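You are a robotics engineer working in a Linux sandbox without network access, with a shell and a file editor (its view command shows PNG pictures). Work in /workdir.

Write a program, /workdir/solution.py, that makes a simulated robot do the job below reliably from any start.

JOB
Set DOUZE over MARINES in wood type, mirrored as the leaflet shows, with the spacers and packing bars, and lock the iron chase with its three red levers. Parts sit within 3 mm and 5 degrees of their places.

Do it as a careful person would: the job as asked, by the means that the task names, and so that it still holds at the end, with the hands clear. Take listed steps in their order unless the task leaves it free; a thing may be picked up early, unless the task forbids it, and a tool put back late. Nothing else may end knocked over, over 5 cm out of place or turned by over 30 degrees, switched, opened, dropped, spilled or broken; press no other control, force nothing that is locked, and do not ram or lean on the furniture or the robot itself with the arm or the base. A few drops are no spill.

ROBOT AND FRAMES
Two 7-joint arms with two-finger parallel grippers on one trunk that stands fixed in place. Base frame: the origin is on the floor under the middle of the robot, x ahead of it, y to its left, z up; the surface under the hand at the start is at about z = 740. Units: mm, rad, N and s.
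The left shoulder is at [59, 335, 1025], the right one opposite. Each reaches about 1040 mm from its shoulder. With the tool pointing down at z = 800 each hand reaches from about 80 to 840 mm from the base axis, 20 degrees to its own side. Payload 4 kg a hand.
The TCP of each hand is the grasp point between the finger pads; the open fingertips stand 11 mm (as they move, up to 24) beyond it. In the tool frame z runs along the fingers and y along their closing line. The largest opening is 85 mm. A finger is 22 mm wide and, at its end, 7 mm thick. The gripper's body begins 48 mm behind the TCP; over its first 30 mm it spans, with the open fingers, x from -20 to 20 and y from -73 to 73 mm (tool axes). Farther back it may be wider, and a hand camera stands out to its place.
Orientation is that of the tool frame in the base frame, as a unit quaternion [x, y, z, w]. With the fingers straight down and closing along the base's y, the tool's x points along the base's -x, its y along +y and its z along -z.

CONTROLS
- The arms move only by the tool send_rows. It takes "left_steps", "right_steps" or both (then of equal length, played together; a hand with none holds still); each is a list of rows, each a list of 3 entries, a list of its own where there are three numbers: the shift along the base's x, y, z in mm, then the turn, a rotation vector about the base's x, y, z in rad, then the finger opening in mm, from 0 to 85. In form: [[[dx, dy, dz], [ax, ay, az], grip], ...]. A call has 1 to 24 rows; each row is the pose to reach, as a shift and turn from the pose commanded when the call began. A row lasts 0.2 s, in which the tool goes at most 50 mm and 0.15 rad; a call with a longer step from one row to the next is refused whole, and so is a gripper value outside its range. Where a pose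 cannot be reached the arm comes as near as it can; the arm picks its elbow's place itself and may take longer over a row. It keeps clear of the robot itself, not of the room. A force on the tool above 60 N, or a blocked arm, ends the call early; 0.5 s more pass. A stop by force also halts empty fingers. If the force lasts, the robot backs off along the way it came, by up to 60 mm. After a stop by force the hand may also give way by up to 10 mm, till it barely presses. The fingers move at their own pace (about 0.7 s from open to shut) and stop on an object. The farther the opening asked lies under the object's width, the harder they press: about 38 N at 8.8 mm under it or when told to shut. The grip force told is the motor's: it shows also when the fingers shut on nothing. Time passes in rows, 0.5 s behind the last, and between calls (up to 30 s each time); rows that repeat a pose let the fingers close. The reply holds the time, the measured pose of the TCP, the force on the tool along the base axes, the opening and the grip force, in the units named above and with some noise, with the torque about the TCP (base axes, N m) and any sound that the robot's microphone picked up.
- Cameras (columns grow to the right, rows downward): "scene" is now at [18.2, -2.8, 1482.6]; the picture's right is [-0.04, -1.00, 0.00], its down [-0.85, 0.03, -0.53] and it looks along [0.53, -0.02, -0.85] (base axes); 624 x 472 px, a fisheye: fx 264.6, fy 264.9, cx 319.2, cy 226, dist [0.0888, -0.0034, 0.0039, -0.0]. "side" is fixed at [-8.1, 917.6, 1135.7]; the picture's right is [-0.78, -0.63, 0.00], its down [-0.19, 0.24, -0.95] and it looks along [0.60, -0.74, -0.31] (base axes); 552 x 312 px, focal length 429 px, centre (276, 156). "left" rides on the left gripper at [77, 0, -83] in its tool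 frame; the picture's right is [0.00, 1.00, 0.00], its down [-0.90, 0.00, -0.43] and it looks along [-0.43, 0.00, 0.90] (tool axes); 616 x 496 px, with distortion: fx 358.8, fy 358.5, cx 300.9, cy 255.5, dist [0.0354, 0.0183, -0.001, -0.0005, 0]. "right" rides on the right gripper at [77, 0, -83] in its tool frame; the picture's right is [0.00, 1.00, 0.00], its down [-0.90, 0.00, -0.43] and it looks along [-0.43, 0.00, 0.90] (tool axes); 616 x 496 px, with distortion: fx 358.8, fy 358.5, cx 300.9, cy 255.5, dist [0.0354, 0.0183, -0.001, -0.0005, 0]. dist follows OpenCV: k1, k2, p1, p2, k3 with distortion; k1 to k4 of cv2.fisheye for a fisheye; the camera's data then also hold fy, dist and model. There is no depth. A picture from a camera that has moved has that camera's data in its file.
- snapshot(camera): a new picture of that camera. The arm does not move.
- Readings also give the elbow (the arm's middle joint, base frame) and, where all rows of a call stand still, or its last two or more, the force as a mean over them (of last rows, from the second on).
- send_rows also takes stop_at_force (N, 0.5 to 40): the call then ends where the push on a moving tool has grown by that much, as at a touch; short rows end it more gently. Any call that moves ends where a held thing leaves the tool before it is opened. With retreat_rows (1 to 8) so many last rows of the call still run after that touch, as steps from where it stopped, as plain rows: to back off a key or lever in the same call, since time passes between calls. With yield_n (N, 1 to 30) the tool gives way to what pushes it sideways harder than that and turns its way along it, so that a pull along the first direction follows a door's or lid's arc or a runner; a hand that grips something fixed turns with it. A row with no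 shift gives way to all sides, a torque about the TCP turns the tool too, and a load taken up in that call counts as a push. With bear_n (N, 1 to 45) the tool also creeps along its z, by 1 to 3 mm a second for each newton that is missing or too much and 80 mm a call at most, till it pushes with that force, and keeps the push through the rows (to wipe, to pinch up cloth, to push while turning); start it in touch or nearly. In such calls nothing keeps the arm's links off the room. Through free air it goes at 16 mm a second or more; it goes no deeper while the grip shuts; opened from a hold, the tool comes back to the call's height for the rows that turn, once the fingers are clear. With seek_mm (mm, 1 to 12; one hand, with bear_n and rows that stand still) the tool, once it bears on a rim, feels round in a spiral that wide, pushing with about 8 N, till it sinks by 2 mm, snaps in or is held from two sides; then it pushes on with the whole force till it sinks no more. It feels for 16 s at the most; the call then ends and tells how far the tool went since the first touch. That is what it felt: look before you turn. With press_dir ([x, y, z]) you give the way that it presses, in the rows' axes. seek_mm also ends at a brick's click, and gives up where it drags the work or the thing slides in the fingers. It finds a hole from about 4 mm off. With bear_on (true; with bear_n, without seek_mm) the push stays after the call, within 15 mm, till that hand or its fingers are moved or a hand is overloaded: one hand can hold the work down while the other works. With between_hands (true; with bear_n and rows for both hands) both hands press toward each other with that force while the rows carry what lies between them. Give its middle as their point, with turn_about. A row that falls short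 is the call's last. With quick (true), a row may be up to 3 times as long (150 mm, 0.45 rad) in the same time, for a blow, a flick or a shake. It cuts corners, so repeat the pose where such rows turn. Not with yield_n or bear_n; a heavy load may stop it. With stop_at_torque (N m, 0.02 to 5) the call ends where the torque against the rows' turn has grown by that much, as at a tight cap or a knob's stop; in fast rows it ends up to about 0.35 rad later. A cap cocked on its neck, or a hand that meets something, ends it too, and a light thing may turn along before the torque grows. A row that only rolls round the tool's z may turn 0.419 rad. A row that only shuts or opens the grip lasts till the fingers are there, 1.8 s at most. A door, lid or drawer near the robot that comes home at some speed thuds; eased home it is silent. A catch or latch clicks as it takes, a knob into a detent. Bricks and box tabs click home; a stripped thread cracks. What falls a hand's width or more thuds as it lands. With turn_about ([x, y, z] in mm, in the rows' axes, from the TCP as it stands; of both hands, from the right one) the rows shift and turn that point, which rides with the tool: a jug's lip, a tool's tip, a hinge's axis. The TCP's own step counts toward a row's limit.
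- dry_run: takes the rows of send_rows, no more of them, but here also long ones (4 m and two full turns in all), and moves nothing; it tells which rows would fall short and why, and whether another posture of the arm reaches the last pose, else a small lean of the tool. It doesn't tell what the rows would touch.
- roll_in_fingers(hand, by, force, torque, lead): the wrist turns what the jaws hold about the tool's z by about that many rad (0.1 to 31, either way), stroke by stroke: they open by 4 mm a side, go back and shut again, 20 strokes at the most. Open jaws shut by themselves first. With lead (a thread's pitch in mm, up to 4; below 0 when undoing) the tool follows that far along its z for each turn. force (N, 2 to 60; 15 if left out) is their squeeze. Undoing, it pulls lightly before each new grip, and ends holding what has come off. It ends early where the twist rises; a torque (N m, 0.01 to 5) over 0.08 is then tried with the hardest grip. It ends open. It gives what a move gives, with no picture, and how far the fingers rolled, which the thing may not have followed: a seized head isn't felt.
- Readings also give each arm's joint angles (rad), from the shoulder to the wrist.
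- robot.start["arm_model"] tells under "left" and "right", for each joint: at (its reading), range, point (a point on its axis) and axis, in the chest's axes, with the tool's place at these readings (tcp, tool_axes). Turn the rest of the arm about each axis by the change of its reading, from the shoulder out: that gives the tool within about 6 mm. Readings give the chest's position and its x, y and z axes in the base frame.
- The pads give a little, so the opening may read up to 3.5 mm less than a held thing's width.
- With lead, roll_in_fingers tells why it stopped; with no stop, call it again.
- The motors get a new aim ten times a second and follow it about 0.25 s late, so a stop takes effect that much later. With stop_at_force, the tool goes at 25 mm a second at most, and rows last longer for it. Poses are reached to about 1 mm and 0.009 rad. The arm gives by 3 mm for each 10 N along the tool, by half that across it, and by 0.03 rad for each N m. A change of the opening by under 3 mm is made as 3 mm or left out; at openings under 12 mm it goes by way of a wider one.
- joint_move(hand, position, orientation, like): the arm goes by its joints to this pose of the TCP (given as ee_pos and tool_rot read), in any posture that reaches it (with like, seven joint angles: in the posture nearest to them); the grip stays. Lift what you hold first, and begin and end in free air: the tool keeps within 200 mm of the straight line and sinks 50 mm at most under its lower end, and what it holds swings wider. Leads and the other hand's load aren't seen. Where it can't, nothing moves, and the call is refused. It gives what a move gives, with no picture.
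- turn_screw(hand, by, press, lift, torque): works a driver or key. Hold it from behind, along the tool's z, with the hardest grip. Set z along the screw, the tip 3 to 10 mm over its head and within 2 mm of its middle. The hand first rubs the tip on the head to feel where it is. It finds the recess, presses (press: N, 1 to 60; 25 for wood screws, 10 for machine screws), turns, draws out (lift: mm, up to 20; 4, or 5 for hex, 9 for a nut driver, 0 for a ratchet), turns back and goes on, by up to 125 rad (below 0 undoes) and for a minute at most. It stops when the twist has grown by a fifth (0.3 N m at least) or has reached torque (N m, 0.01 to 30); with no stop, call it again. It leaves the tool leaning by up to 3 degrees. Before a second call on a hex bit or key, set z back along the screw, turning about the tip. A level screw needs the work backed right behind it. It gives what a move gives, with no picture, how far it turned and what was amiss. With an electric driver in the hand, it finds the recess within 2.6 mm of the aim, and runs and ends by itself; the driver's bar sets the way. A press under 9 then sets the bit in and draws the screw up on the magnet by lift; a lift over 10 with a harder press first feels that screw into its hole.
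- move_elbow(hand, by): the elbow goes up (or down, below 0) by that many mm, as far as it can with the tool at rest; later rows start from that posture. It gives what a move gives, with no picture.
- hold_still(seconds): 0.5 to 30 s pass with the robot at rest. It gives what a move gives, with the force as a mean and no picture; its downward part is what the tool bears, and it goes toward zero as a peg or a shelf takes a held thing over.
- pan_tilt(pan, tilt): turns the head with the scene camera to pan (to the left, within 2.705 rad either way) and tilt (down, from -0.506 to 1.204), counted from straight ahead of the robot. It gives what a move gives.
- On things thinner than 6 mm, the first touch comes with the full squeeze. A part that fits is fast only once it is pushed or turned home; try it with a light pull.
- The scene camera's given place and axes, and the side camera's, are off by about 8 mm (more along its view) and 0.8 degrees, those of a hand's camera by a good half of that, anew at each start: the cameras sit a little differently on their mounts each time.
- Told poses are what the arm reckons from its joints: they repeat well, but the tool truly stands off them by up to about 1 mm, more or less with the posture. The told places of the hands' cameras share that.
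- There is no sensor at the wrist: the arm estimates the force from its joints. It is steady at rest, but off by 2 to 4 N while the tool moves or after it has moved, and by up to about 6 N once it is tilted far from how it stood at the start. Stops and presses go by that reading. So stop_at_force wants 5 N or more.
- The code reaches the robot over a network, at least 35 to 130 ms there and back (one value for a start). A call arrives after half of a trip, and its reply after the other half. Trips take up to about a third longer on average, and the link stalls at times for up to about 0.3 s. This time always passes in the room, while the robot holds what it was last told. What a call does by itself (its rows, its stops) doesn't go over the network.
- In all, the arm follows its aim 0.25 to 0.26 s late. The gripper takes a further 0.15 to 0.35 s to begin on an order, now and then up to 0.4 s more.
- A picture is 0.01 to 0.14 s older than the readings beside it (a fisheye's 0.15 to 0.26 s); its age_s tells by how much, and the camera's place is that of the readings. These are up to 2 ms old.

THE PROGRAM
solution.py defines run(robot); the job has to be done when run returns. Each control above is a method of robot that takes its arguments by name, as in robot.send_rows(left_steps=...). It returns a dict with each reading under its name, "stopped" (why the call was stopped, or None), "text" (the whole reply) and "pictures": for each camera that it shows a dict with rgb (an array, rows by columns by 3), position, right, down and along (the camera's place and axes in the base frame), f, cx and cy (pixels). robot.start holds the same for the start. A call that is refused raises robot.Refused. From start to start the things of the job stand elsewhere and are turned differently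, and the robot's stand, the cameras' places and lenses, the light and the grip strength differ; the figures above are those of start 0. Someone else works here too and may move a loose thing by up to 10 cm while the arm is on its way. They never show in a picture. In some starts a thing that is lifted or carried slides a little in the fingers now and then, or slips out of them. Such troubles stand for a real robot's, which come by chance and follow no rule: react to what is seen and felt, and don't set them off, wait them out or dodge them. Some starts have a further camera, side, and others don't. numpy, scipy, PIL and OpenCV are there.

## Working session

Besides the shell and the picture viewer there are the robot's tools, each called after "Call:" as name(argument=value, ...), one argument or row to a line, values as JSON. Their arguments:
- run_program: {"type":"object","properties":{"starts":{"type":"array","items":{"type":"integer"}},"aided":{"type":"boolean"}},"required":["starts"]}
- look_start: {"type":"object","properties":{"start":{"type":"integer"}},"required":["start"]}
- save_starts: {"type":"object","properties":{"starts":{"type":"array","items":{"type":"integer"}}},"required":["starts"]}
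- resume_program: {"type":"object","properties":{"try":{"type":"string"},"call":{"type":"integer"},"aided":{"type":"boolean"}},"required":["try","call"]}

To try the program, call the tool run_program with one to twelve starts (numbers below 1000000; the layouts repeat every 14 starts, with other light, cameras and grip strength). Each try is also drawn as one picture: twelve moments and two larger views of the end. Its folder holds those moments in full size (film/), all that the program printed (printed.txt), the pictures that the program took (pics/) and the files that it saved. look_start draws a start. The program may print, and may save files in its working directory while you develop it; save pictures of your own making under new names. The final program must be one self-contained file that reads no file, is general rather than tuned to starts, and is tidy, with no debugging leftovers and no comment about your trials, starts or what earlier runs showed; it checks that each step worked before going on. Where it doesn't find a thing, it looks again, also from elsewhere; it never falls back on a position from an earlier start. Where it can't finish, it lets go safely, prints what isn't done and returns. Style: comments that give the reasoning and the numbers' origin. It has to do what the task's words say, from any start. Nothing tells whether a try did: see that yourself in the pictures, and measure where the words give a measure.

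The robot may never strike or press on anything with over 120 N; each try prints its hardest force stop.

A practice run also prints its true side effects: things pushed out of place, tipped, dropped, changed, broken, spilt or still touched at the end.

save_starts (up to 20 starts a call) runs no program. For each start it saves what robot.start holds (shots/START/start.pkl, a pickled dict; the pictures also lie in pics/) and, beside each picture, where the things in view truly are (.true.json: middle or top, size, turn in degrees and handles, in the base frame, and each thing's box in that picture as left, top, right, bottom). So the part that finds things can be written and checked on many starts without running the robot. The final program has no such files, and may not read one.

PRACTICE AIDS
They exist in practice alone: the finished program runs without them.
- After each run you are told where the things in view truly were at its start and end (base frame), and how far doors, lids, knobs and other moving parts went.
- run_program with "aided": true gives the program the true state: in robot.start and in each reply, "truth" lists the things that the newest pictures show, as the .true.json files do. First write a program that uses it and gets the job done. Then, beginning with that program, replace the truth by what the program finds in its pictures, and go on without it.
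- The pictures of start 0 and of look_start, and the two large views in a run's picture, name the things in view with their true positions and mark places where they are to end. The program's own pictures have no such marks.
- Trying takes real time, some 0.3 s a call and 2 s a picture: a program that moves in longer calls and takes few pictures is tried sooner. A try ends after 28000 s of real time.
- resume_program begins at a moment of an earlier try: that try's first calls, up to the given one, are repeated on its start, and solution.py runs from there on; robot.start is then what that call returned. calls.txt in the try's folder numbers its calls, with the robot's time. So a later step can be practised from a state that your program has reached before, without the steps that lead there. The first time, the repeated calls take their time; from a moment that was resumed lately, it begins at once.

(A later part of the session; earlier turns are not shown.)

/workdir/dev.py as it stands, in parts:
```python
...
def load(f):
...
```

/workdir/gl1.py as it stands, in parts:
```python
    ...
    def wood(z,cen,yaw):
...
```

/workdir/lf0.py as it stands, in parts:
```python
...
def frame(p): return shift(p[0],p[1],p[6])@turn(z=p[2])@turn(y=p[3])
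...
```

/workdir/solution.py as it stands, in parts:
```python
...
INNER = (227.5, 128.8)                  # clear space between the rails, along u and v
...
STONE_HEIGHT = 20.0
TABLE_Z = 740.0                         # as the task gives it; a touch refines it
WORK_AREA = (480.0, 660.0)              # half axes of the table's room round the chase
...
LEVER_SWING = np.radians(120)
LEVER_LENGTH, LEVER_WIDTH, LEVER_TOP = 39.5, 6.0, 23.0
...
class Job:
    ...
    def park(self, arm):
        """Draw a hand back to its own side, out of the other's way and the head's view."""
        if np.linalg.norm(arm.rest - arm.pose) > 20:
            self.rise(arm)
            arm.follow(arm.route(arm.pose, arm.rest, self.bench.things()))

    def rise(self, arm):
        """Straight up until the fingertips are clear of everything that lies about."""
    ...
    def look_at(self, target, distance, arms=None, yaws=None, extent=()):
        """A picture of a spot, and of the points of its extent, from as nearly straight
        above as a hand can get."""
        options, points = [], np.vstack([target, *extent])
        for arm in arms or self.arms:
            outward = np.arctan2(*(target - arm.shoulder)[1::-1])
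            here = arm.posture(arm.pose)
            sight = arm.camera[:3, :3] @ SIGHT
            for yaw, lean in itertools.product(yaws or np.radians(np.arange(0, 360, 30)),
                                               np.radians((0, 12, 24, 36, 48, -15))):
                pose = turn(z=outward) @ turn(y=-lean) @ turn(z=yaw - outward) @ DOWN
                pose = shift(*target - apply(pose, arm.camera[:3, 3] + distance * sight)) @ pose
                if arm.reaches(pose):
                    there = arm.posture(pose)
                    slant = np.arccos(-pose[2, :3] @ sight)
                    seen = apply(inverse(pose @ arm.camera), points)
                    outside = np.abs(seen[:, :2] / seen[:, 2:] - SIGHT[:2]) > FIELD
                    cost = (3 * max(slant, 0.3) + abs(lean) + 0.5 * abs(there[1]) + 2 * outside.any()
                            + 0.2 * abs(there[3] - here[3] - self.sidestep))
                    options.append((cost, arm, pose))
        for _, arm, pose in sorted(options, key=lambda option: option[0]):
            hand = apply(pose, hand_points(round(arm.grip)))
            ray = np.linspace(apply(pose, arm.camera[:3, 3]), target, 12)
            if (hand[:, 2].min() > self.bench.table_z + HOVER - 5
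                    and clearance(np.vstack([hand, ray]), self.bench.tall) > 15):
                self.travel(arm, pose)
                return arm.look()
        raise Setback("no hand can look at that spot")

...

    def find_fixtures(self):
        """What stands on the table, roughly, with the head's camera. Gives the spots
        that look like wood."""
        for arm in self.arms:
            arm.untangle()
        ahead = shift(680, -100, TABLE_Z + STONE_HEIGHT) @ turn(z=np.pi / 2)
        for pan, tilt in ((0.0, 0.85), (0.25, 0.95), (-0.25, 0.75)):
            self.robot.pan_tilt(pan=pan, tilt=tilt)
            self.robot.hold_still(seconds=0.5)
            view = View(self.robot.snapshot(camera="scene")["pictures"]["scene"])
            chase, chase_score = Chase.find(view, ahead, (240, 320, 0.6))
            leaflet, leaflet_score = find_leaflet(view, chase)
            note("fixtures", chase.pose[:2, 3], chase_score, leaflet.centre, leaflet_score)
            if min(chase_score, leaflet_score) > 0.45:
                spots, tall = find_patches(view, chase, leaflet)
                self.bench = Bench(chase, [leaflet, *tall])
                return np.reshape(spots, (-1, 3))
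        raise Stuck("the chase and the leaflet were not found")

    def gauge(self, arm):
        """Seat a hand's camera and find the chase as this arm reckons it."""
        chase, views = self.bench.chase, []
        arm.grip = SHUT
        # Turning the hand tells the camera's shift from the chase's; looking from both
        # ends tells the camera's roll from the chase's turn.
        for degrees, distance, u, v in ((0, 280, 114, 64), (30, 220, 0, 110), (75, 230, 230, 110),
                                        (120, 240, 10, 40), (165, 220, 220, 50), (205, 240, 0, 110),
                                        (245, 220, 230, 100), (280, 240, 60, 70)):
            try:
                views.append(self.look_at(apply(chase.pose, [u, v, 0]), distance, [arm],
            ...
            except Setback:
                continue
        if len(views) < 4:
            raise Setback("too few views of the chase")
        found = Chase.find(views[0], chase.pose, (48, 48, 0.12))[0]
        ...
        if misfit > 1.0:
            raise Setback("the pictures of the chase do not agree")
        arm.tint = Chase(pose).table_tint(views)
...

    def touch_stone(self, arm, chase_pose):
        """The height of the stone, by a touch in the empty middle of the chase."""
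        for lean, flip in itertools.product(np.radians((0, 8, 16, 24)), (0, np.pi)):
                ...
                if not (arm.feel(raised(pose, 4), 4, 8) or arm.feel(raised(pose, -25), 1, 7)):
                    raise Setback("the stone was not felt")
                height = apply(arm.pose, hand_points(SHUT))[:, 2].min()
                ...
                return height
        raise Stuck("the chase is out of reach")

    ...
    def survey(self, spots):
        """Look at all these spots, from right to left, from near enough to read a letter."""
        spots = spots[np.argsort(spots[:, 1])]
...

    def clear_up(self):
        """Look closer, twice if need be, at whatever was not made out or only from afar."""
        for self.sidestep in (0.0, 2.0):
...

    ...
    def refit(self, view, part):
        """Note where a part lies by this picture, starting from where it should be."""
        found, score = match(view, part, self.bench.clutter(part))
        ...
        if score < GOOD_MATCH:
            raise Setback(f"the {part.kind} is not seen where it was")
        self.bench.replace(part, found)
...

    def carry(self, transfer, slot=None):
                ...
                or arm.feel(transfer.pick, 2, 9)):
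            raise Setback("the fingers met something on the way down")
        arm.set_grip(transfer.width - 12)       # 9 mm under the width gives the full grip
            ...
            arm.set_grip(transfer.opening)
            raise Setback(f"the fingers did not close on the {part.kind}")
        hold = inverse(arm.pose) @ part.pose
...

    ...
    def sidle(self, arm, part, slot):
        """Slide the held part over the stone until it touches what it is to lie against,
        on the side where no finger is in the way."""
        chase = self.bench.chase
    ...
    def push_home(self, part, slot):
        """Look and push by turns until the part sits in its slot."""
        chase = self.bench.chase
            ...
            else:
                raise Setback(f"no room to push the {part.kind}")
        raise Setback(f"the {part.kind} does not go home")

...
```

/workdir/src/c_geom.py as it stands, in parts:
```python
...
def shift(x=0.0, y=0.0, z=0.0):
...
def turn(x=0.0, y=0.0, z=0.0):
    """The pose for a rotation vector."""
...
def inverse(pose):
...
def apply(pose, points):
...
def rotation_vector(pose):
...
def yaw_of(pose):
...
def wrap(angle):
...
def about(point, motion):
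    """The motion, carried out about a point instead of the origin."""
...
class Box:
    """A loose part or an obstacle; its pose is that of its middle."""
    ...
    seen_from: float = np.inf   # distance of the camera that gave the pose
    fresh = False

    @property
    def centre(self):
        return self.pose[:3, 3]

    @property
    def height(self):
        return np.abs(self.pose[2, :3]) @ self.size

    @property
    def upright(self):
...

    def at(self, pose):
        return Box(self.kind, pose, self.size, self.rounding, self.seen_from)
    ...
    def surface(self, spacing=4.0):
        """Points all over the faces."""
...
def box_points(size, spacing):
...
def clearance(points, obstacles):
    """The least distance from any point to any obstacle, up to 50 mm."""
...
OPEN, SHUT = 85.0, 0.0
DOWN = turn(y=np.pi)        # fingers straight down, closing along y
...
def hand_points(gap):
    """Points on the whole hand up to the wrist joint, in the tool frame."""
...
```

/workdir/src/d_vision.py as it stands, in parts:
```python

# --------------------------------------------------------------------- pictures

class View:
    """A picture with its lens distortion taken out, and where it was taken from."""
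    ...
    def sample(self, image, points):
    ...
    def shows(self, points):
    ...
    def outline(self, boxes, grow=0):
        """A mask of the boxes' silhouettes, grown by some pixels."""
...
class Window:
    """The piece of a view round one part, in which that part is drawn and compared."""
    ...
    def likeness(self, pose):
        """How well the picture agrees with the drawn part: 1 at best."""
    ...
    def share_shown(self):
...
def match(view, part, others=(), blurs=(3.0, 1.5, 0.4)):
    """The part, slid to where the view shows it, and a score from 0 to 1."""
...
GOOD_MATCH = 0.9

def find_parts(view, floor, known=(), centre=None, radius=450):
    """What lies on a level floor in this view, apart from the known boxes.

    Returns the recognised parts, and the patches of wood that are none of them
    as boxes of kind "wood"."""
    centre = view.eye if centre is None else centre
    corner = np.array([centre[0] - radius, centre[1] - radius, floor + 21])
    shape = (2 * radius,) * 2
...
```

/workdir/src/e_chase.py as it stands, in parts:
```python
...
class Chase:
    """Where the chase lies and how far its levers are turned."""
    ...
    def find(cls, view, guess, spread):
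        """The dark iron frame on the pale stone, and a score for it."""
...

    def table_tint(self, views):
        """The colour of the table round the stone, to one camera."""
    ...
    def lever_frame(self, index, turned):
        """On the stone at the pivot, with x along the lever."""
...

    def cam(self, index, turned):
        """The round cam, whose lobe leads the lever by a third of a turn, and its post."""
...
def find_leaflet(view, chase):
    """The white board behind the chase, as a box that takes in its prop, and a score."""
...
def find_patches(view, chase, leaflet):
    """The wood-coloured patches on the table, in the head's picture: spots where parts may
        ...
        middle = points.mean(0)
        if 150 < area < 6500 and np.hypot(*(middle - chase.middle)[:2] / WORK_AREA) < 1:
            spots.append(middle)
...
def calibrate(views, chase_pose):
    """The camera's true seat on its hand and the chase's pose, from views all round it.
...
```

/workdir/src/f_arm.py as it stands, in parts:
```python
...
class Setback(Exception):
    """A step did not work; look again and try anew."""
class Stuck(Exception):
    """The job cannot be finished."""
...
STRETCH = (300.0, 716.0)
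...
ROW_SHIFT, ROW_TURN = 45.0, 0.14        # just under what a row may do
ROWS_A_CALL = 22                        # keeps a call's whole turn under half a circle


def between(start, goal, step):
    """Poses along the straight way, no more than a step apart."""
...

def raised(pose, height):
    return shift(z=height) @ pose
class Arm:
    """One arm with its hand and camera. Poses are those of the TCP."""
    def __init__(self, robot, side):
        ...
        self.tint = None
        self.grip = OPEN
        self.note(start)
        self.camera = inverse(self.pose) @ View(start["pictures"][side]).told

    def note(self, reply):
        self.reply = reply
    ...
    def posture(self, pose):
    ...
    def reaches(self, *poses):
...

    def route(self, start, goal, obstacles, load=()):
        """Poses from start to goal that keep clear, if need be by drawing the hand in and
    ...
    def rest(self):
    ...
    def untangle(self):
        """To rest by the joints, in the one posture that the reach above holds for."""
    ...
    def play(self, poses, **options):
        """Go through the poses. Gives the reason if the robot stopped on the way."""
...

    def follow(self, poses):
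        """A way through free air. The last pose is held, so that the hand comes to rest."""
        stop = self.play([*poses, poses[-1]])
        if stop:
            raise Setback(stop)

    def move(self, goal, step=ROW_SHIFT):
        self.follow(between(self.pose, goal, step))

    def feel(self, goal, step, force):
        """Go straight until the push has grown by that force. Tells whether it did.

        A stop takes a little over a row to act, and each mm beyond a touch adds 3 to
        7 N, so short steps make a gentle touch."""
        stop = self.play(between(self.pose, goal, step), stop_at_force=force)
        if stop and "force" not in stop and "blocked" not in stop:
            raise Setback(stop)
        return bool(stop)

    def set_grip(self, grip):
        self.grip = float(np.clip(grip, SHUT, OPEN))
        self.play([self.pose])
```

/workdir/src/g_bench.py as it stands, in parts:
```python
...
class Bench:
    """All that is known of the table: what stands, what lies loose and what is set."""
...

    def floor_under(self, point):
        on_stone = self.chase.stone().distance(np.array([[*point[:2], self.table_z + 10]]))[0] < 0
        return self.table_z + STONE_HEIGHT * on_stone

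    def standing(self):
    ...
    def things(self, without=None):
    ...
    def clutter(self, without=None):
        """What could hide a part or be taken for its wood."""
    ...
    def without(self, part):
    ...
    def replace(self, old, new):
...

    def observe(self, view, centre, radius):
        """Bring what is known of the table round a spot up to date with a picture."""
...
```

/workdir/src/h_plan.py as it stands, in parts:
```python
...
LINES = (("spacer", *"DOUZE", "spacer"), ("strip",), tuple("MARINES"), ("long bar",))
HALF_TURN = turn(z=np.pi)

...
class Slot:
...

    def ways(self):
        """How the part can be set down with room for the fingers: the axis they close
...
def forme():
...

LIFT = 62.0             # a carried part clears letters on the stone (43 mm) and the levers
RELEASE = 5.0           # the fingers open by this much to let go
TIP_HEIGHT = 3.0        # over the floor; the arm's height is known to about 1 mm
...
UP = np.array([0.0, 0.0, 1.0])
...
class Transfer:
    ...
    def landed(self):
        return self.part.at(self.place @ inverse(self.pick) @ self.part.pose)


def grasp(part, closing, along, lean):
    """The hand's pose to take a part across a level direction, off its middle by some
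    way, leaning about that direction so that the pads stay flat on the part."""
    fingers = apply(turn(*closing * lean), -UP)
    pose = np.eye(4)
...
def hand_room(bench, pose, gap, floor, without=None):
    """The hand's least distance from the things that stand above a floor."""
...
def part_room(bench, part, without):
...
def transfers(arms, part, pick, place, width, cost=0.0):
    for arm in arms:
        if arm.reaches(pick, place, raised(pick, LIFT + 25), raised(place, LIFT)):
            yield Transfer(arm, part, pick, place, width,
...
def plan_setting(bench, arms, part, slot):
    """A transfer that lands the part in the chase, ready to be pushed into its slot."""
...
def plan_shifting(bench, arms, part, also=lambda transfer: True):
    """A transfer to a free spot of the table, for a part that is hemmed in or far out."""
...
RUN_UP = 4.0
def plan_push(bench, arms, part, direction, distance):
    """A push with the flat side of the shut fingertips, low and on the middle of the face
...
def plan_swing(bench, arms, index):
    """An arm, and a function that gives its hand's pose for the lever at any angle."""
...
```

View /workdir/v/a.png

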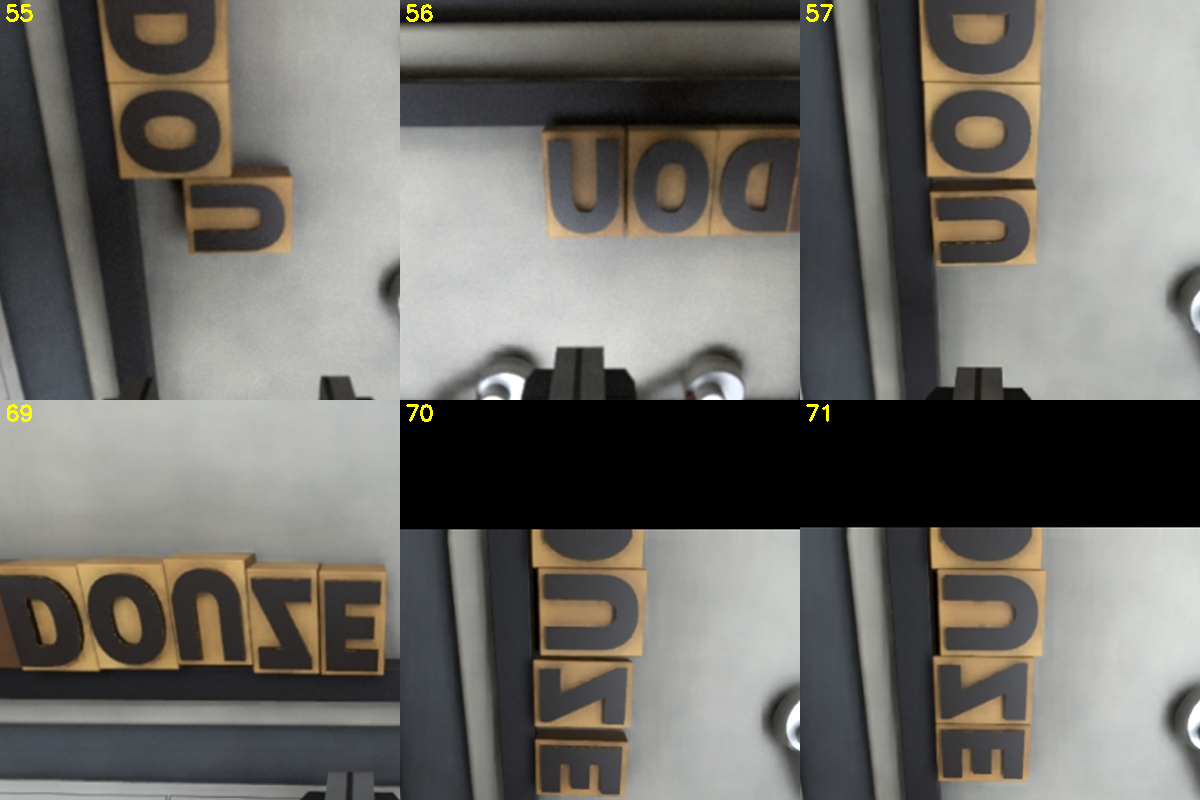

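```bash
cd /workdir && python3 - <<'EOF'
import re
def sub(path, old, new):
    s=open(path).read(); assert s.count(old)==1,(path,old[:60],s.count(old)); open(path,'w').write(s.replace(old,new))
sub('src/c_geom.py',"    fresh = False\n","")
sub('src/c_geom.py','''    def at(self, pose):''','''    @property
    def bottom(self):
        return self.centre[2] - self.height / 2

    @property
    def top(self):
        return self.centre[2] + self.height / 2

    def at(self, pose):''')
s=open('src/f_arm.py').read()
a=s.index('def between('); b=s.index('def raised(')
s=s[:a]+'''def between(start, goal, step=ROW_SHIFT):
    """Poses along the straight way, no more than a step apart."""
    way = goal[:3, 3] - start[:3, 3]
    swing = rotation_vector(goal @ inverse(start))
    count = int(max(np.linalg.norm(way) / step, np.linalg.norm(swing) / ROW_TURN)) + 1
    return [shift(*way * share) @ about(start[:3, 3], turn(*swing * share)) @ start
            for share in np.arange(1, count + 1) / count]


def through(start, *legs):
    """Poses along straight legs, each given as its goal and its step."""
    poses = [start]
    for goal, step in legs:
        poses += between(poses[-1], goal, step)
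    return poses[1:]


'''+s[b:]
a=s.index('    def route('); b=s.index('    @property\n    def rest')
s=s[:a]+'''    def bulk(self):
        """Points on the hand and on what it holds, in the tool frame."""
        return np.vstack([hand_points(round(self.grip))[::7], self.load])

    def route(self, start, goal, obstacles):
        """Poses from start to goal that keep clear: directly, or else with the wrist drawn
        in to some distance and the hand lifted while it swings across."""
        points = self.bulk()
        first, last = self.posture(start), self.posture(goal)
        room = min(12.0, *(clearance(apply(end, points), obstacles) - 1 for end in (start, goal)))
        for radius, lift in itertools.product((STRETCH[1], 560, 480, 400, 320), (0, 60, 130)):
            corners = [np.r_[min(end[0], radius), end[1], end[2] + lift, end[3:]] for end in (first, last)]
            path = [start]
            for begin, end in itertools.pairwise([first, *corners, last]):
                count = int(np.abs((end - begin) * [1, 700, 1, 300, 300, 300]).max() / 6)
                for pose in map(self.pose_in, np.linspace(begin, end, count)):
                    if (np.linalg.norm((pose - path[-1])[:3, 3]) > 0.8 * ROW_SHIFT or np.trace(
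                            pose[:3, :3] @ path[-1][:3, :3].T) < 1 + 2 * np.cos(0.75 * ROW_TURN)):
                        path.append(pose)
            if self.reaches(*path[2:]) and all(
                    clearance(apply(pose, points), obstacles) > room for pose in path[1:]):
                return through(start, *((pose, ROW_SHIFT) for pose in [*path[1:], goal]))
        raise Setback("no clear way for the hand")

'''+s[b:]
a=s.index('    def follow(')
s=s[:a]+'''    def follow(self, poses):
        """A way through free air. The last pose is held, so that the hand comes to rest."""
        stop = self.play([*poses, poses[-1]])
        if stop:
            raise Setback(stop)

    def move(self, *legs):
        self.follow(through(self.pose, *legs))

    def feel(self, force, *legs):
        """Go on until the push has grown by that force. Tells whether it did.

        A stop takes a little over a row to act, and each mm beyond a touch adds 3 to
        7 N, so short steps make a gentle touch."""
        stop = self.play(through(self.pose, *legs), stop_at_force=force)
        if stop and "force" not in stop and "blocked" not in stop:
            raise Setback(stop)
        return bool(stop)

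    def set_grip(self, grip):
        self.grip = float(np.clip(grip, SHUT, OPEN))
        self.play([self.pose])
'''
s=s.replace('''        self.grip = OPEN
        self.note(start)''','''        self.grip = OPEN
        self.load = NO_LOAD             # points on what the hand holds, in the tool frame
        self.note(start)''')
s=s.replace('''ROWS_A_CALL = 22 ''','''NO_LOAD = np.zeros((0, 3))
ROWS_A_CALL = 22 ''')
s=s.replace("def note(self, reply)","def read(self, reply)").replace("self.note(","self.read(")
open('src/f_arm.py','w').write(s)

for f in ('d_vision','g_bench','h_plan'):
    s=open(f'src/{f}.py').read()
    s=re.sub(r'(\w+)\.centre\[2\] \+ \1\.height / 2',r'\1.top',s)
    s=re.sub(r'(\w+)\.centre\[2\] - \1\.height / 2',r'\1.bottom',s)
    open(f'src/{f}.py','w').write(s)
sub('src/d_vision.py','''        top = part.top
        taller = [box for box in others if box.top > top + 2]''','''        taller = [box for box in others if box.top > part.top + 2]''')
sub('src/d_vision.py','''def find_parts(view, floor, known=(), centre=None, radius=450):
    """What lies on a level floor in this view, apart from the known boxes.

    Returns the recognised parts, and the patches of wood that are none of them
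    as boxes of kind "wood"."""
    centre = view.eye if centre is None else centre
''','''def find_parts(view, floor, known, centre, radius):
    """What lies on a level floor in this view, apart from the known boxes.

    Returns the recognised parts, and the patches of wood that are none of them
    as boxes of kind "wood"."""
''')
s=open('src/g_bench.py').read()
a=s.index('    def observe(')
s=s[:a]+'''    def observe(self, view, floor, centre, radius):
        """Bring what is known of the table or the stone round a spot up to date."""
        here = [box for box in self.loose if self.floor_under(box.centre) == floor]
        known = [box for box in (self.things() if floor == self.table_z else self.clutter())
                 if box not in here]
        hidden = np.float32(view.outline(known))
        for old in here:
            top = old.surface(5.0)
            top = top[top[:, 2] > old.centre[2]]
            if (view.shows(top).all() and not view.sample(hidden, top).any()
                    and view.sample(view.wood, top).mean() < 0.12):
                self.replace(old, None)
        parts, strays = find_parts(view, floor, known, centre, radius)
        for new in parts + strays:
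            if self.floor_under(new.centre) != floor or not self.chase.within_work_area(new.centre):
                continue
            rivals = [old for old in self.loose if old in here and overlap(old, new)]
            # A nearer look counts for more, as long as this picture does not gainsay it.
            if not any(old.kind != "wood" and (new.kind == "wood" or old.seen_from < 0.8 * new.seen_from)
                       and (new.seen_from == np.inf or Window(view, old).likeness(old.pose) > 0.6)
                       for old in rivals):
                self.loose = [box for box in self.loose if box not in rivals] + [new]


def overlap(first, second):
    """Whether two boxes lie so far into each other that they cannot be two things."""
    return min(first.distance(second.surface(6.0)).min(), second.distance(first.surface(6.0)).min(),
               first.distance(second.centre[None])[0] - 6) < -3.5
'''
s=s.replace('''    def floor_under(self, point):''','''    @property
    def stone_z(self):
        return self.chase.pose[2, 3]

    def floor_under(self, point):''').replace("return self.table_z + STONE_HEIGHT * on_stone","return self.stone_z if on_stone else self.table_z")
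open('src/g_bench.py','w').write(s)
sub('src/e_chase.py','''    def table_tint(''','''    def within_work_area(self, point):
        return np.hypot(*(point - self.middle)[:2] / WORK_AREA) < 1

    def table_tint(''')
sub('src/e_chase.py',"np.hypot(*(middle - chase.middle)[:2] / WORK_AREA) < 1","chase.within_work_area(middle)")
sub('src/e_chase.py','''    def cam(self, index''','''    def read_lever(self, view, index):
        """How far a lever is turned, by where its red lies, and how red it is there."""
        angles = np.radians(np.arange(-30, 150, 0.5))
        top = np.array(list(itertools.product(np.linspace(16, 36, 9), (-2.5, 0, 2.5), [LEVER_TOP - 1])))
        red = np.array([view.sample(view.redness - view.warmth / 2, apply(
            self.lever_frame(index, angle), top)).mean() for angle in angles])
        weights = np.maximum(red - 0.7 * red.max(), 1e-9)
        return np.average(angles, weights=weights), red.max()

    def cam(self, index''')
sub('src/h_plan.py','''LIFT = 62.0             # a carried part clears letters on the stone (43 mm) and the levers
''','''LIFT = 62.0             # over the table: clear of the levers and of letters on the stone (43 mm)
HOVER = 87.0            # over a grasp: from here the hand's camera shows the part
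''')
s=open('src/h_plan.py').read().replace("LIFT + 25","HOVER"); open('src/h_plan.py','w').write(s)
EOF
cat > src/i_job.py <<'EOF'

# ---------------------------------------------------------------------- the job

SIGHT = np.array([0.0, -0.2, 1.0]) / np.hypot(0.2, 1.0)     # in the picture, above the fingers
FIELD = (0.65, 0.3)     # how far from there the picture is free, as tangents across and up


class Job:
    def __init__(self, robot):
        self.robot = robot
        self.arms = [Arm(robot, "left"), Arm(robot, "right")]
        self.bench = None
        self.sidestep = 0.0     # a twist of the hand between two looks, to get out of glare
        self.focus = None       # where the part in work was last known to be

    # ------------------------------------------------------------ getting about

    def aloft(self, arm, pose):
        """The pose, lifted if need be until hand and load clear all that lies about."""
        lowest = apply(pose, arm.bulk())[:, 2].min()
        return raised(pose, max(self.bench.table_z + LIFT - lowest, 0))

    def go(self, arm, goal):
        """Straight up, and then over to the goal."""
        start = self.aloft(arm, arm.pose)
        climb = between(arm.pose, start, 12) if start[2, 3] > arm.pose[2, 3] + 2 else []
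        arm.follow(climb + arm.route(start, goal, self.bench.things()))

    def park(self, arm):
        """Draw a hand back to its own side, out of the other's way and the head's view."""
        if np.linalg.norm(arm.rest - arm.pose) > 20:
            self.go(arm, arm.rest)

    def travel(self, arm, goal, grip=None):
        for other in self.arms:
            if other is not arm:
                self.park(other)
        if grip is not None:
            # The fingers must not change their opening among the parts.
            if self.aloft(arm, arm.pose)[2, 3] > arm.pose[2, 3] + 18:
                arm.move((self.aloft(arm, arm.pose), 12))
            arm.grip = grip
        self.go(arm, goal)

    def look_at(self, target, distance, arms=None, yaws=None, extent=()):
        """A picture of a spot, and of the points of its extent, from as nearly straight
        above as a hand can get."""
        options, points = [], np.vstack([target, *extent])
        for arm in arms or self.arms:
            outward = np.arctan2(*(target - arm.shoulder)[1::-1])
            here = arm.posture(arm.pose)
            sight = arm.camera[:3, :3] @ SIGHT
            for yaw, lean in itertools.product(yaws or np.radians(np.arange(0, 360, 30)),
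                                               np.radians((0, 12, 24, 36, 48, -15))):
                pose = turn(z=outward) @ turn(y=-lean) @ turn(z=yaw - outward) @ DOWN
                pose = shift(*target - apply(pose, arm.camera[:3, 3] + distance * sight)) @ pose
                if arm.reaches(pose):
                    there = arm.posture(pose)
                    slant = np.arccos(-pose[2, :3] @ sight)
                    seen = apply(inverse(pose @ arm.camera), points)
                    outside = np.abs(seen[:, :2] / seen[:, 2:] - SIGHT[:2]) > FIELD
                    cost = (3 * max(slant, 0.3) + abs(lean) + 0.5 * abs(there[1]) + 2 * outside.any()
                            + 0.2 * abs(abs(there[3] - here[3]) - self.sidestep)
                            + min(np.linalg.norm((pose - arm.pose)[:3, 3]), 300) / 600)
                    options.append((cost, arm, pose))
        for _, arm, pose in sorted(options, key=lambda option: option[0]):
            hand = apply(pose, arm.bulk())
            ray = np.linspace(apply(pose, arm.camera[:3, 3]), target, 12)
            if (hand[:, 2].min() > self.bench.table_z + LIFT - 7
                    and clearance(np.vstack([hand, ray]), self.bench.tall) > 15):
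                self.travel(arm, pose)
                return arm.look()
        raise Setback("no hand can look at that spot")

    def look_at_part(self, part):
        return self.look_at(part.centre, 230 if max(part.size) > 100 else 180, extent=part.corners())

    # ---------------------------------------------------------- finding the way

    def overview(self, pan=0.0, tilt=0.85):
        self.robot.pan_tilt(pan=pan, tilt=tilt)
        self.robot.hold_still(seconds=0.5)      # the head's pictures lag by a quarter second
        return View(self.robot.snapshot(camera="scene")["pictures"]["scene"])

    def find_fixtures(self):
        """What stands on the table, roughly, with the head's camera. Gives the spots
        that look like wood."""
        for arm in self.arms:
            arm.untangle()
        ahead = shift(680, -100, TABLE_Z + STONE_HEIGHT) @ turn(z=np.pi / 2)
        for pan, tilt in ((0.0, 0.85), (0.25, 0.95), (-0.25, 0.75)):
            view = self.overview(pan, tilt)
            chase, chase_score = Chase.find(view, ahead, (240, 320, 0.6))
            leaflet, leaflet_score = find_leaflet(view, chase)
            note("fixtures", chase.pose[:2, 3], chase_score, leaflet.centre, leaflet_score)
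            if min(chase_score, leaflet_score) > 0.45:
                spots, tall = find_patches(view, chase, leaflet)
                self.bench = Bench(chase, [leaflet, *tall])
                return np.reshape(spots, (-1, 3))
        raise Stuck("the chase and the leaflet were not found")

    def gauge(self, arm):
        """Seat a hand's camera and find the chase as this arm reckons it."""
        chase, views = self.bench.chase, []
        arm.grip = SHUT
        # Turning the hand tells the camera's shift from the chase's; looking from both
        # ends tells the camera's roll from the chase's turn.
        for degrees, distance, u, v in ((0, 280, 114, 64), (30, 220, 0, 110), (75, 230, 230, 110),
                                        (120, 240, 10, 40), (165, 220, 220, 50), (205, 240, 0, 110),
                                        (245, 220, 230, 100), (280, 240, 60, 70)):
            try:
                views.append(self.look_at(apply(chase.pose, [u, v, 0]), distance, [arm],
                                          [arm.sign * np.radians(degrees)]))
            except Setback:
                continue
        if len(views) < 4:
            raise Setback("too few views of the chase")
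        found = Chase.find(views[0], chase.pose, (48, 48, 0.12))[0]
        pose = calibrate(views, found.pose)[1]
        pose[2, 3] = self.touch_stone(arm, pose)
        arm.mount, pose, misfit = calibrate(views, pose)
        note(arm.side, len(views), arm.mount[:3, 3], rotation_vector(arm.mount) * 1000, pose[:3, 3],
             np.degrees(yaw_of(pose)), misfit)
        if misfit > 1.0:
            raise Setback("the pictures of the chase do not agree")
        arm.tint = Chase(pose).table_tint(views)
        return pose

    def touch_stone(self, arm, chase_pose):
        """The height of the stone, by a touch in the empty middle of the chase."""
        for lean, flip in itertools.product(np.radians((0, 8, 16, 24)), (np.pi, 0)):
            pose = turn(y=-lean) @ turn(z=flip) @ DOWN
            tips = apply(pose, hand_points(SHUT))[:, 2].min()
            pose = shift(*apply(chase_pose, [INNER[0] / 2 + 30 * arm.sign, 65, -tips])) @ pose
            if arm.reaches(pose, raised(pose, 50)):
                self.travel(arm, raised(pose, 50), SHUT)
                if not (arm.feel(8, (raised(pose, 4), 4)) or arm.feel(7, (raised(pose, -25), 1))):
                    raise Setback("the stone was not felt")
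                return apply(arm.pose, hand_points(SHUT))[:, 2].min()
        raise Stuck("the chase is out of reach")

    def get_bearings(self):
        spots = self.find_fixtures()
        poses = [self.persist(3, self.gauge, arm) for arm in self.arms]
        found = [Chase(pose) for pose in poses]
        chase = Chase(poses[0] @ about([INNER[0] / 2, INNER[1] / 2, 0],
                                       turn(z=wrap(yaw_of(poses[1]) - yaw_of(poses[0])) / 2)))
        for arm, own in zip(self.arms, found):
            arm.offset = chase.middle - own.middle
        # The head camera's error is much the same round the chase as at it.
        error = shift(*chase.middle - self.bench.chase.middle)
        self.bench = Bench(chase, [box.at(error @ box.pose) for box in self.bench.tall])
        return apply(error, spots)

    # -------------------------------------------------------- finding the parts

    def inspect(self, spot, distance, radius, extent=()):
        """Look at a spot, if a hand can, and note what lies round it."""
        bench = self.bench
        floor = bench.floor_under(spot)
        try:
            view = self.look_at(np.r_[spot[:2], floor + 10], distance, extent=extent)
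        except Setback as why:
            note("inspect", spot, why)
            self.recover()
            return None
        if floor == bench.stone_z:
            bench.observe(view, floor, spot, radius)
        bench.observe(view, bench.table_z, spot, radius)
        return view

    def survey(self, spots, enough=lambda: False):
        """Look at all these spots, from right to left, from near enough to read a letter."""
        spots = spots[np.argsort(spots[:, 1])]
        around = np.array(list(itertools.product((-25, 25), (-25, 25), [0])))
        while len(spots) and not enough():
            aim = spots[np.linalg.norm(spots - spots[0], axis=1) < 150].mean(0)
            view = self.inspect(aim, 270, 280)
            if view is None or not view.shows(spots[0] + around).all():
                view = self.inspect(spots[0], 240, 280)
            spots = spots[1:]
            if view is not None and len(spots):
                spots = spots[~view.shows(spots[:, None] + around).all(1)
                              | (np.linalg.norm(spots - view.eye, axis=1) > 330)
                              | (view.sample(np.float32(view.outline(self.bench.tall)), spots) > 0)]
        self.clear_up(enough)

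    def clear_up(self, enough):
        """Look closer, twice if need be, at whatever was not made out or only from afar."""
        for self.sidestep in (0.0, 2.0):
            for box in sorted(self.bench.loose, key=lambda box: box.centre[1]):
                if not enough() and box in self.bench.loose and box.seen_from > (
                        0 if box.kind == "wood" else 360):
                    long = max(box.size) > 70 or box.seen_from == np.inf
                    self.inspect(box.centre, 270 if long else 200, 170, box.corners())
        self.sidestep = 0.0

    def search(self, kind):
        """Look for a part: round where it last was, on the stone, and at last all over."""
        bench = self.bench

        def found():
            return any(box.kind == kind for box in bench.loose)
        middle = bench.chase.middle - 10 * UP
        if self.focus is not None:
            self.survey(self.focus[None], found)
            self.survey(self.focus + np.array([[0, -90, 0], [-90, 0, 0], [90, 0, 0], [0, 90, 0]]), found)
        if not found():
            self.inspect(middle, 260, 190)
        grid = middle + np.array(list(itertools.product(range(-360, 361, 90), range(-600, 601, 100), [0])))
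        self.survey(np.array([spot for spot in grid if bench.chase.within_work_area(spot) and
                              clearance(spot[None], bench.standing()) > 10]), found)
        if not found():
            raise Stuck(f"the {kind} was not found")

    def refit(self, view, part):
        """Note where a part lies by this picture, starting from where it should be."""
        found, score = match(view, part, self.bench.clutter(part))
        note("  refit", part.kind, score, (found.centre - part.centre)[:2],
             np.degrees(wrap(yaw_of(found.pose) - yaw_of(part.pose))))
        if score < GOOD_MATCH - 0.04:       # it is known what to expect here
            self.bench.replace(part, None)
            raise Setback(f"the {part.kind} is not seen where it was")
        self.bench.replace(part, found)
        return found

    # ------------------------------------------------------------ moving a part

    def take(self, transfer):
        """Grip a part. Gives its pose in the tool frame."""
        arm, part, pick = transfer.arm, transfer.part, transfer.pick
        if np.linalg.norm(raised(pick, HOVER) - arm.pose) > 8 or arm.grip != transfer.opening:
            self.travel(arm, raised(pick, HOVER), transfer.opening)
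        arm.move((raised(pick, 32), 25))
        if arm.feel(9, (raised(pick, 6), 4), (pick, 2)):
            raise Setback("the fingers met something on the way down")
        arm.set_grip(transfer.width - 12)       # 9 mm under the width gives the full grip
        note("  gripped", arm.side, transfer.width, arm.gap, (arm.pose - pick)[:3, 3])
        self.bench.replace(part, None)
        if not transfer.holds:
            arm.set_grip(transfer.opening)
            raise Setback(f"the fingers did not close on the {part.kind}")
        # The pads have centred the part between them and squared it up.
        hold = inverse(arm.pose) @ part.pose
        hold[:3, :3] = (inverse(pick) @ part.pose)[:3, :3]
        hold[1, 3] = 0
        arm.load = apply(hold, box_points(part.size, 12.0))
        return hold

    def lower(self, transfer, place):
        """Bring the held part over a place and down until it touches. Tells if it is down."""
        arm = transfer.arm
        self.travel(arm, self.aloft(arm, place))
        if transfer.holds:
            arm.feel(8, (raised(place, 4), 4), (raised(place, -1), 1))
        note("  landed", arm.reply["stopped"], (arm.pose - place)[:3, 3], arm.force, arm.gap)
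        if not transfer.holds:
            raise Setback(f"the {transfer.part.kind} slipped out")
        return arm.pose[2, 3] < place[2, 3] + 7

    def let_go(self, transfer, part):
        arm = transfer.arm
        arm.set_grip(transfer.width + RELEASE)
        arm.load = NO_LOAD
        self.bench.replace(None, part)
        self.focus = part.centre
        arm.move((raised(arm.pose, 26), 7))

    def carry(self, transfer, slot=None):
        """Take a part and set it down; if that fails, put it back."""
        arm, landed = transfer.arm, transfer.landed
        note("  carry", arm.side, "direct" if slot else "shift", transfer.cost, transfer.opening,
             np.degrees(arm.posture(transfer.pick)[3:]), np.degrees(arm.posture(transfer.place)[3:]))
        hold = self.take(transfer)
        try:
            if not self.lower(transfer, landed.pose @ inverse(hold)):
                raise Setback("something lies where the part should go")
            if slot:
                self.sidle(arm, landed.at(arm.pose @ hold), slot)
        except Setback:
            self.focus = (arm.pose @ hold)[:3, 3]
            if transfer.holds:
                self.lower(transfer, transfer.pick)
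                self.let_go(transfer, transfer.part)
            raise
        self.let_go(transfer, landed.at(shift(*(arm.pose @ hold - landed.pose)[:2, 3]) @ landed.pose))

    def sidle(self, arm, part, slot):
        """Slide the held part over the stone until it touches what it is to lie against,
        on the side where no finger is in the way."""
        chase = self.bench.chase
        axis = int(abs(arm.pose[:3, 1] @ chase.pose[:3, 0]) > 0.7)
        way, direction = slot.error(chase, part)[0][axis], -chase.pose[:3, axis]
        nearly = shift(*direction * (way - 2.5))
        if way < 10 and min(part_room(self.bench, part.at(nearly @ part.pose), None), hand_room(
                self.bench, nearly @ arm.pose, arm.gap + RELEASE, self.bench.stone_z)) > 1:
            start = raised(arm.pose, 0.5)
            stopped = arm.feel(7, (shift(*direction * (way + 1.5)) @ start, 1.2))
            note("  sidled", way, stopped, (arm.pose - start)[:3, 3] @ direction, arm.force)
            # Let go under pressure, the part would spring away.
            arm.move((shift(*direction * -1.8) @ arm.pose, 1))

    def plan_fetching(self, parts, slot):
        """The next transfer that brings one of these parts nearer to its slot, and the slot
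        if it gets there: else it goes to a better place, or a neighbour makes room."""
        bench, arms = self.bench, self.arms
        direct = [transfer for part in parts if (transfer := plan_setting(bench, arms, part, slot))]
        if direct:
            return min(direct, key=lambda transfer: transfer.cost), slot

        def staging(bench, part):
            return plan_shifting(bench, arms, part, lambda option: plan_setting(
                bench.without(part), arms, option.landed, slot))
        for part in parts:
            if transfer := staging(bench, part):
                return transfer, None
        for part, other in itertools.product(parts, bench.loose):
            if other is not part and other.kind in NEEDED and clearance(part.surface(), [other]) < 30:
                freed = bench.without(other)
                if plan_setting(freed, arms, part, slot) or staging(freed, part):
                    if transfer := plan_shifting(bench, arms, other):
                        return transfer, None
        raise Setback(f"no way to take the {slot.kind}")

    def fetch(self, parts, slot):
        """Plan a transfer, check it by a close look just before, and carry it out."""
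        transfer, goal = self.plan_fetching(parts, slot)
        arm, part = transfer.arm, transfer.part
        self.focus = part.centre
        self.travel(arm, raised(transfer.pick, HOVER), transfer.opening)
        view = arm.look()
        if Window(view, part).share_shown() < 0.9:
            view = self.look_at_part(part)
        seen = self.refit(view, part)
        self.bench.observe(view, self.bench.floor_under(seen.centre), seen.centre, 90)
        parts = [box for box in self.bench.loose if box.kind == slot.kind
                 and (part not in parts or overlap(box, seen))]
        self.carry(*self.plan_fetching(parts, slot))

    def push(self, part, direction, distance, overshoot):
        push = plan_push(self.bench, self.arms, part, direction, distance)
        if not push:
            return False
        arm = push.arm
        self.travel(arm, raised(push.start, LIFT - STONE_HEIGHT), SHUT)
        if arm.feel(9, (raised(push.start, 5), 4), (push.start, 2)):
            raise Setback("the fingers met something on the way down")
        stopped = arm.feel(10, (shift(*direction * max(push.distance - 4, 1)) @ push.start, 3),
                           (shift(*direction * (push.distance + overshoot)) @ push.start, 1))
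        gone = (arm.pose - push.start)[:3, 3] @ direction
        note("  push", arm.side, direction[:2], distance, stopped, gone - push.distance, arm.force,
             np.degrees(arm.posture(push.start)[3:]))
        # Take the pressure off slowly and wholly before the fingers rise.
        back = shift(*-direction * (RUN_UP + 1)) @ arm.pose
        arm.move((back, 1.3), (back, 1), (raised(back, 26), 9))
        self.bench.replace(part, part.at(shift(*direction * min(gone - RUN_UP, distance)) @ part.pose))
        return True

    def push_home(self, part, slot):
        """Look and push by turns until the part sits in its slot."""
        chase = self.bench.chase
        self.focus = part.centre
        for pushes in range(6):
            part = self.refit(self.look_at_part(part), part)
            error, twist = slot.error(chase, part)
            note("  off", error, np.degrees(twist))
            skew = np.abs(twist) * np.array(part.size[1::-1]) / 2
            if (error + skew).max() < (2.0 if pushes < 3 else 2.8):
                self.bench.replace(part, None)
                self.bench.set.append(part.at(slot.pose(chase)))
                return
            for axis in np.argsort(-error - skew):
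                # Pressed home while still far off the other way, it would pivot on a corner.
                if self.push(part, -chase.pose[:3, axis], max(error[axis], 0),
                             2.0 if error[1 - axis] < 5 else -1.0):
                    part = self.bench.loose[-1]
                    break
            else:
                raise Setback(f"no room to push the {part.kind}")
        raise Setback(f"the {part.kind} does not go home")

    def set_part(self, slot):
        bench = self.bench
        for _ in range(5):
            if not any(box.kind == slot.kind for box in bench.loose):
                self.search(slot.kind)
            parts = [box for box in bench.loose if box.kind == slot.kind]
            for part in parts:
                if slot.within_pushing(bench.chase, part):
                    return self.push_home(part, slot)
            self.fetch(parts, slot)
        raise Setback(f"the {slot.kind} does not get into the chase")

    # ------------------------------------------------------------------ locking

    def swing(self, index):
        chase = self.bench.chase
        arm, pose_at = plan_swing(self.bench, self.arms, index)
        turned = chase.turned[index]
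        start = pose_at(turned - 0.17)
        self.travel(arm, raised(start, 35), SHUT)
        if arm.feel(9, (start, 3)):
            raise Setback("the fingers met something on the way down")
        pivot = inverse(chase.lever_frame(index, 0))
        for goal in np.radians((60, 90, 105, 113, 120, 126, 132, 138)):
            stop = arm.play([pose_at(a) for a in np.linspace(turned, goal, int((goal - turned) / 0.07) + 2)[1:]],
                            stop_at_force=35)
            turned = goal
            now, then = apply(pivot, arm.pose[:3, 3]), apply(pivot, pose_at(goal)[:3, 3])
            note("  lever", index, arm.side, np.degrees(goal), np.degrees(goal + wrap(np.arctan2(now[1], now[0]) - np.arctan2(then[1], then[0]))),
                 arm.force, stop)
            if stop or np.linalg.norm(arm.force) > 30:
                break
        arm.move((pose_at(LEVER_SWING - 0.25), 2))
        chase.turned[index] = LEVER_SWING
        view = self.look_at(chase.middle, 230)
        note("  levers", [(round(np.degrees(a), 1), round(r, 2)) for a, r in (chase.read_lever(view, k) for k in range(3))])
        self.proof(view)

    def proof(self, view):
        chase = self.bench.chase
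        for slot, part in zip(forme(), self.bench.set):
            found, score = match(view, part, self.bench.clutter(part), (1.5, 0.4))
            error, twist = slot.error(chase, found)
            note("    proof", slot.kind, score, error, np.degrees(twist))

    # --------------------------------------------------------------- after trouble

    def recover(self):
        """Get both hands empty and up, in a posture that can be planned from."""
        for arm in self.arms:
            if len(arm.load) and arm.gap > arm.grip + 3:
                arm.feel(8, (raised(arm.pose, self.bench.table_z - arm.pose[2, 3]), 3))
                arm.set_grip(arm.gap + RELEASE)
            arm.load = NO_LOAD
            arm.play(between(arm.pose, self.aloft(arm, arm.pose), 8))
            if not arm.reaches(arm.pose):
                arm.untangle()

    def persist(self, tries, step, *arguments):
        for attempt in range(tries):
            try:
                return step(*arguments)
            except Setback as why:
                note("SETBACK", why)
                self.recover()
                if attempt == tries - 1:
                    raise Stuck(str(why)) from why
                if self.focus is not None:
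                    self.inspect(self.focus, 250, 200)
EOF
python3 - <<'EOF'
def sub(path, old, new):
    s=open(path).read(); assert s.count(old)==1,(path,old[:60],s.count(old)); open(path,'w').write(s.replace(old,new))
sub('/workdir/src/h_plan.py','''        return self.part.at(self.place @ inverse(self.pick) @ self.part.pose)
''','''        return self.part.at(self.place @ inverse(self.pick) @ self.part.pose)

    @property
    def holds(self):
        """Whether the part is between the fingers; the pads may give by 3.5 mm."""
        return -3.5 < self.arm.gap - self.width < 2
''')
sub('/workdir/src/h_plan.py','''    def ways(self):''','''    def within_pushing(self, chase, part):
        """Whether a part lies on the stone so that pushes can bring it into this slot."""
        error, twist = self.error(chase, part)
        return (part.upright and abs(part.bottom - chase.pose[2, 3]) < 3 and abs(twist) < 0.3
                and error.min() > -3 and error.min() < 16 and error.max() < 45)

    def ways(self):''')
sub('/workdir/src/h_plan.py','''HALF_TURN =''','''NEEDED = {"short bar", *itertools.chain(*LINES)}
HALF_TURN =''')
EOF
cat > src/z_dev.py <<'EOF'


import pickle, time, os, copy
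np.set_printoptions(precision=2, suppress=True, linewidth=160)
NOTES = open('notes.txt', 'w') if 'run_path' in __name__ else __import__('sys').stdout
CALLS = [0]
def note(*a):
    print(*[round(float(x), 2) if isinstance(x, (float, np.floating)) else x for x in a], f'#{len(LOG) - 1} c{CALLS[0]}', file=NOTES, flush=True)

LOG = []
_look = Arm.look
def look(self):
    v = _look(self)
    LOG.append(dict(side=self.side, pose=self.pose, gap=self.gap, offset=self.offset.copy(), mount=self.mount, tint=self.tint, told=v.told))
    return v
Arm.look = look

class Counted:
    def __init__(s, r): s.r, s.start, s.Refused = r, r.start, r.Refused
    def __getattr__(s, name):
        def call(**k):
            CALLS[0] += 1
            out = getattr(s.r, name)(**k)
            text = out.get("text", "")
            if (out.get("stopped") and "grown" not in out["stopped"]) or "sound" in text.lower() or "heard" in text.lower():
                note("    REPLY", out.get("stopped"), "|", [l for l in text.splitlines() if "sound" in l.lower() or "heard" in l.lower()])
            return out
        return call

def show(boxes):
    note(" | ".join(f"{b.kind} {b.centre[0]:.1f} {b.centre[1]:.1f} {np.degrees(yaw_of(b.pose)):.0f} @{b.seen_from:.0f}" for b in sorted(boxes, key=lambda b: b.kind)))

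def state(job):
    b = job.bench
    return copy.deepcopy(dict(call=CALLS[0], chase=b.chase.pose, turned=b.chase.turned, tall=[vars(x) for x in b.tall], loose=[vars(x) for x in b.loose], set=[vars(x) for x in b.set],
                arms={a.side: (a.mount, a.tint, a.offset) for a in job.arms}, armvars=[{k: v for k, v in vars(a).items() if k not in ("robot", "reply")} for a in job.arms]))

def restore(robot, s):
    job = Job.__new__(Job); job.robot, job.sidestep, job.focus = robot, 0.0, None
    job.arms = []
    for v in s["armvars"]:
        a = Arm.__new__(Arm); vars(a).update(v); a.robot = robot; a.read(robot.start); job.arms.append(a)
    job.bench = Bench(Chase(s["chase"]), [Box(**x) for x in s["tall"]]); job.bench.chase.turned = s["turned"]
    job.bench.loose, job.bench.set = [Box(**x) for x in s["loose"]], [Box(**x) for x in s["set"]]
    CALLS[0] = s["call"]
    return job

def run(robot):
    robot = Counted(robot); states = {}; t0 = time.time()
    resumed = robot.start["time_s"] > 1
    if resumed:
        path, k = open("/workdir/resume.txt").read().split()
        job = restore(robot, pickle.load(open(path + "/log.pkl", "rb"))["states"][int(k)])
    else:
        job = Job(robot)
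    try:
        if not resumed:
            spots = job.get_bearings()
            note(len(spots), [(b.kind, b.centre) for b in job.bench.tall])
            job.survey(spots)
            show(job.bench.loose)
        for k, slot in list(enumerate(forme()))[len(job.bench.set):]:
            states[k] = state(job)
            note("==", k, slot.kind, max(a.reply["time_s"] for a in job.arms), "real", time.time() - t0, "cpu", time.process_time())
            job.persist(6, job.set_part, slot)
        states[17] = state(job); note("==", 17)
        job.proof(job.look_at(job.bench.chase.middle, 230))
        for index in range(3):
            job.swing(index)
    finally:
        pickle.dump(dict(state(job), log=LOG, states=states), open("log.pkl", "wb"))
EOF
sh build.sh && python3 -m pyflakes solution.py 2>&1 | head; python3 -c "import solution"; python3 --version; cat t_plan.py | head -50
```

```text
python3.13: No module named pyflakes
Python 3.13.15
from rp import *
import collections
for s in [int(a) for a in sys.argv[1:]] or range(14):
    d=pickle.load(open(f'shots/{s}/start.pkl','rb')); v=View(d['pictures']['scene'])
    class R: start=d
    arms=[Arm(R,'left'),Arm(R,'right')]
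    ch,sc=Chase.find(v,shift(680,-100,760)@turn(z=np.pi/2),(200,300,.6)); lf,_=find_leaflet(v,ch)
    if s in (2,4): lf=lf.at(shift(-160 if s==2 else -150)@lf.pose)
    ch=Chase(shift(*ch.pose[:3,3]-[6,0,0])@turn(z=np.pi/2)); B=Bench(ch,[lf]); B.loose=truth(s)+[lying('C',*(ch.pose[:2,3]+[-145,383]),740,np.pi/2),lying('P',*(ch.pose[:2,3]+[-74,383]),740,np.pi/2),lying('long bar',400,-600,740,0)]
    out=[]; t0=time.time()
    for sl in forme():
        part=min((b for b in B.loose if b.kind==sl.kind),key=lambda b:np.linalg.norm(b.centre-ch.middle)); tag=''
        t=plan_setting(B,arms,part,sl)
        if not t:
            t2=plan_shifting(B,arms,part,lambda o:plan_setting(B.without(part),arms,o.landed,sl)); tag='*' if t2 else '!!!'
            if t2: B.replace(part,t2.landed); part=B.loose[-1]; t=plan_setting(B,arms,part,sl)
        B.replace(part,None)
        if t:
            e=sl.error(ch,t.landed)[0]; ax=int(e.argmax()); p=plan_push(B,arms,t.landed,-ch.pose[:3,ax],e[ax]); tag+='uv'[ax]+(f'{t.cost:.1f}' if t.cost>1.5 else '')+('' if p else ' NOPUSH')
        B.set.append(part.at(sl.pose(ch))); out.append(sl.kind[:2]+':'+tag)
    for i in range(3):
        try: out.append(plan_swing(B,arms,i)[0].side[0])
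        except Stuck: out.append('NOLEVER')
    print(s,round(time.time()-t0),' '.join(out),flush=True)
```

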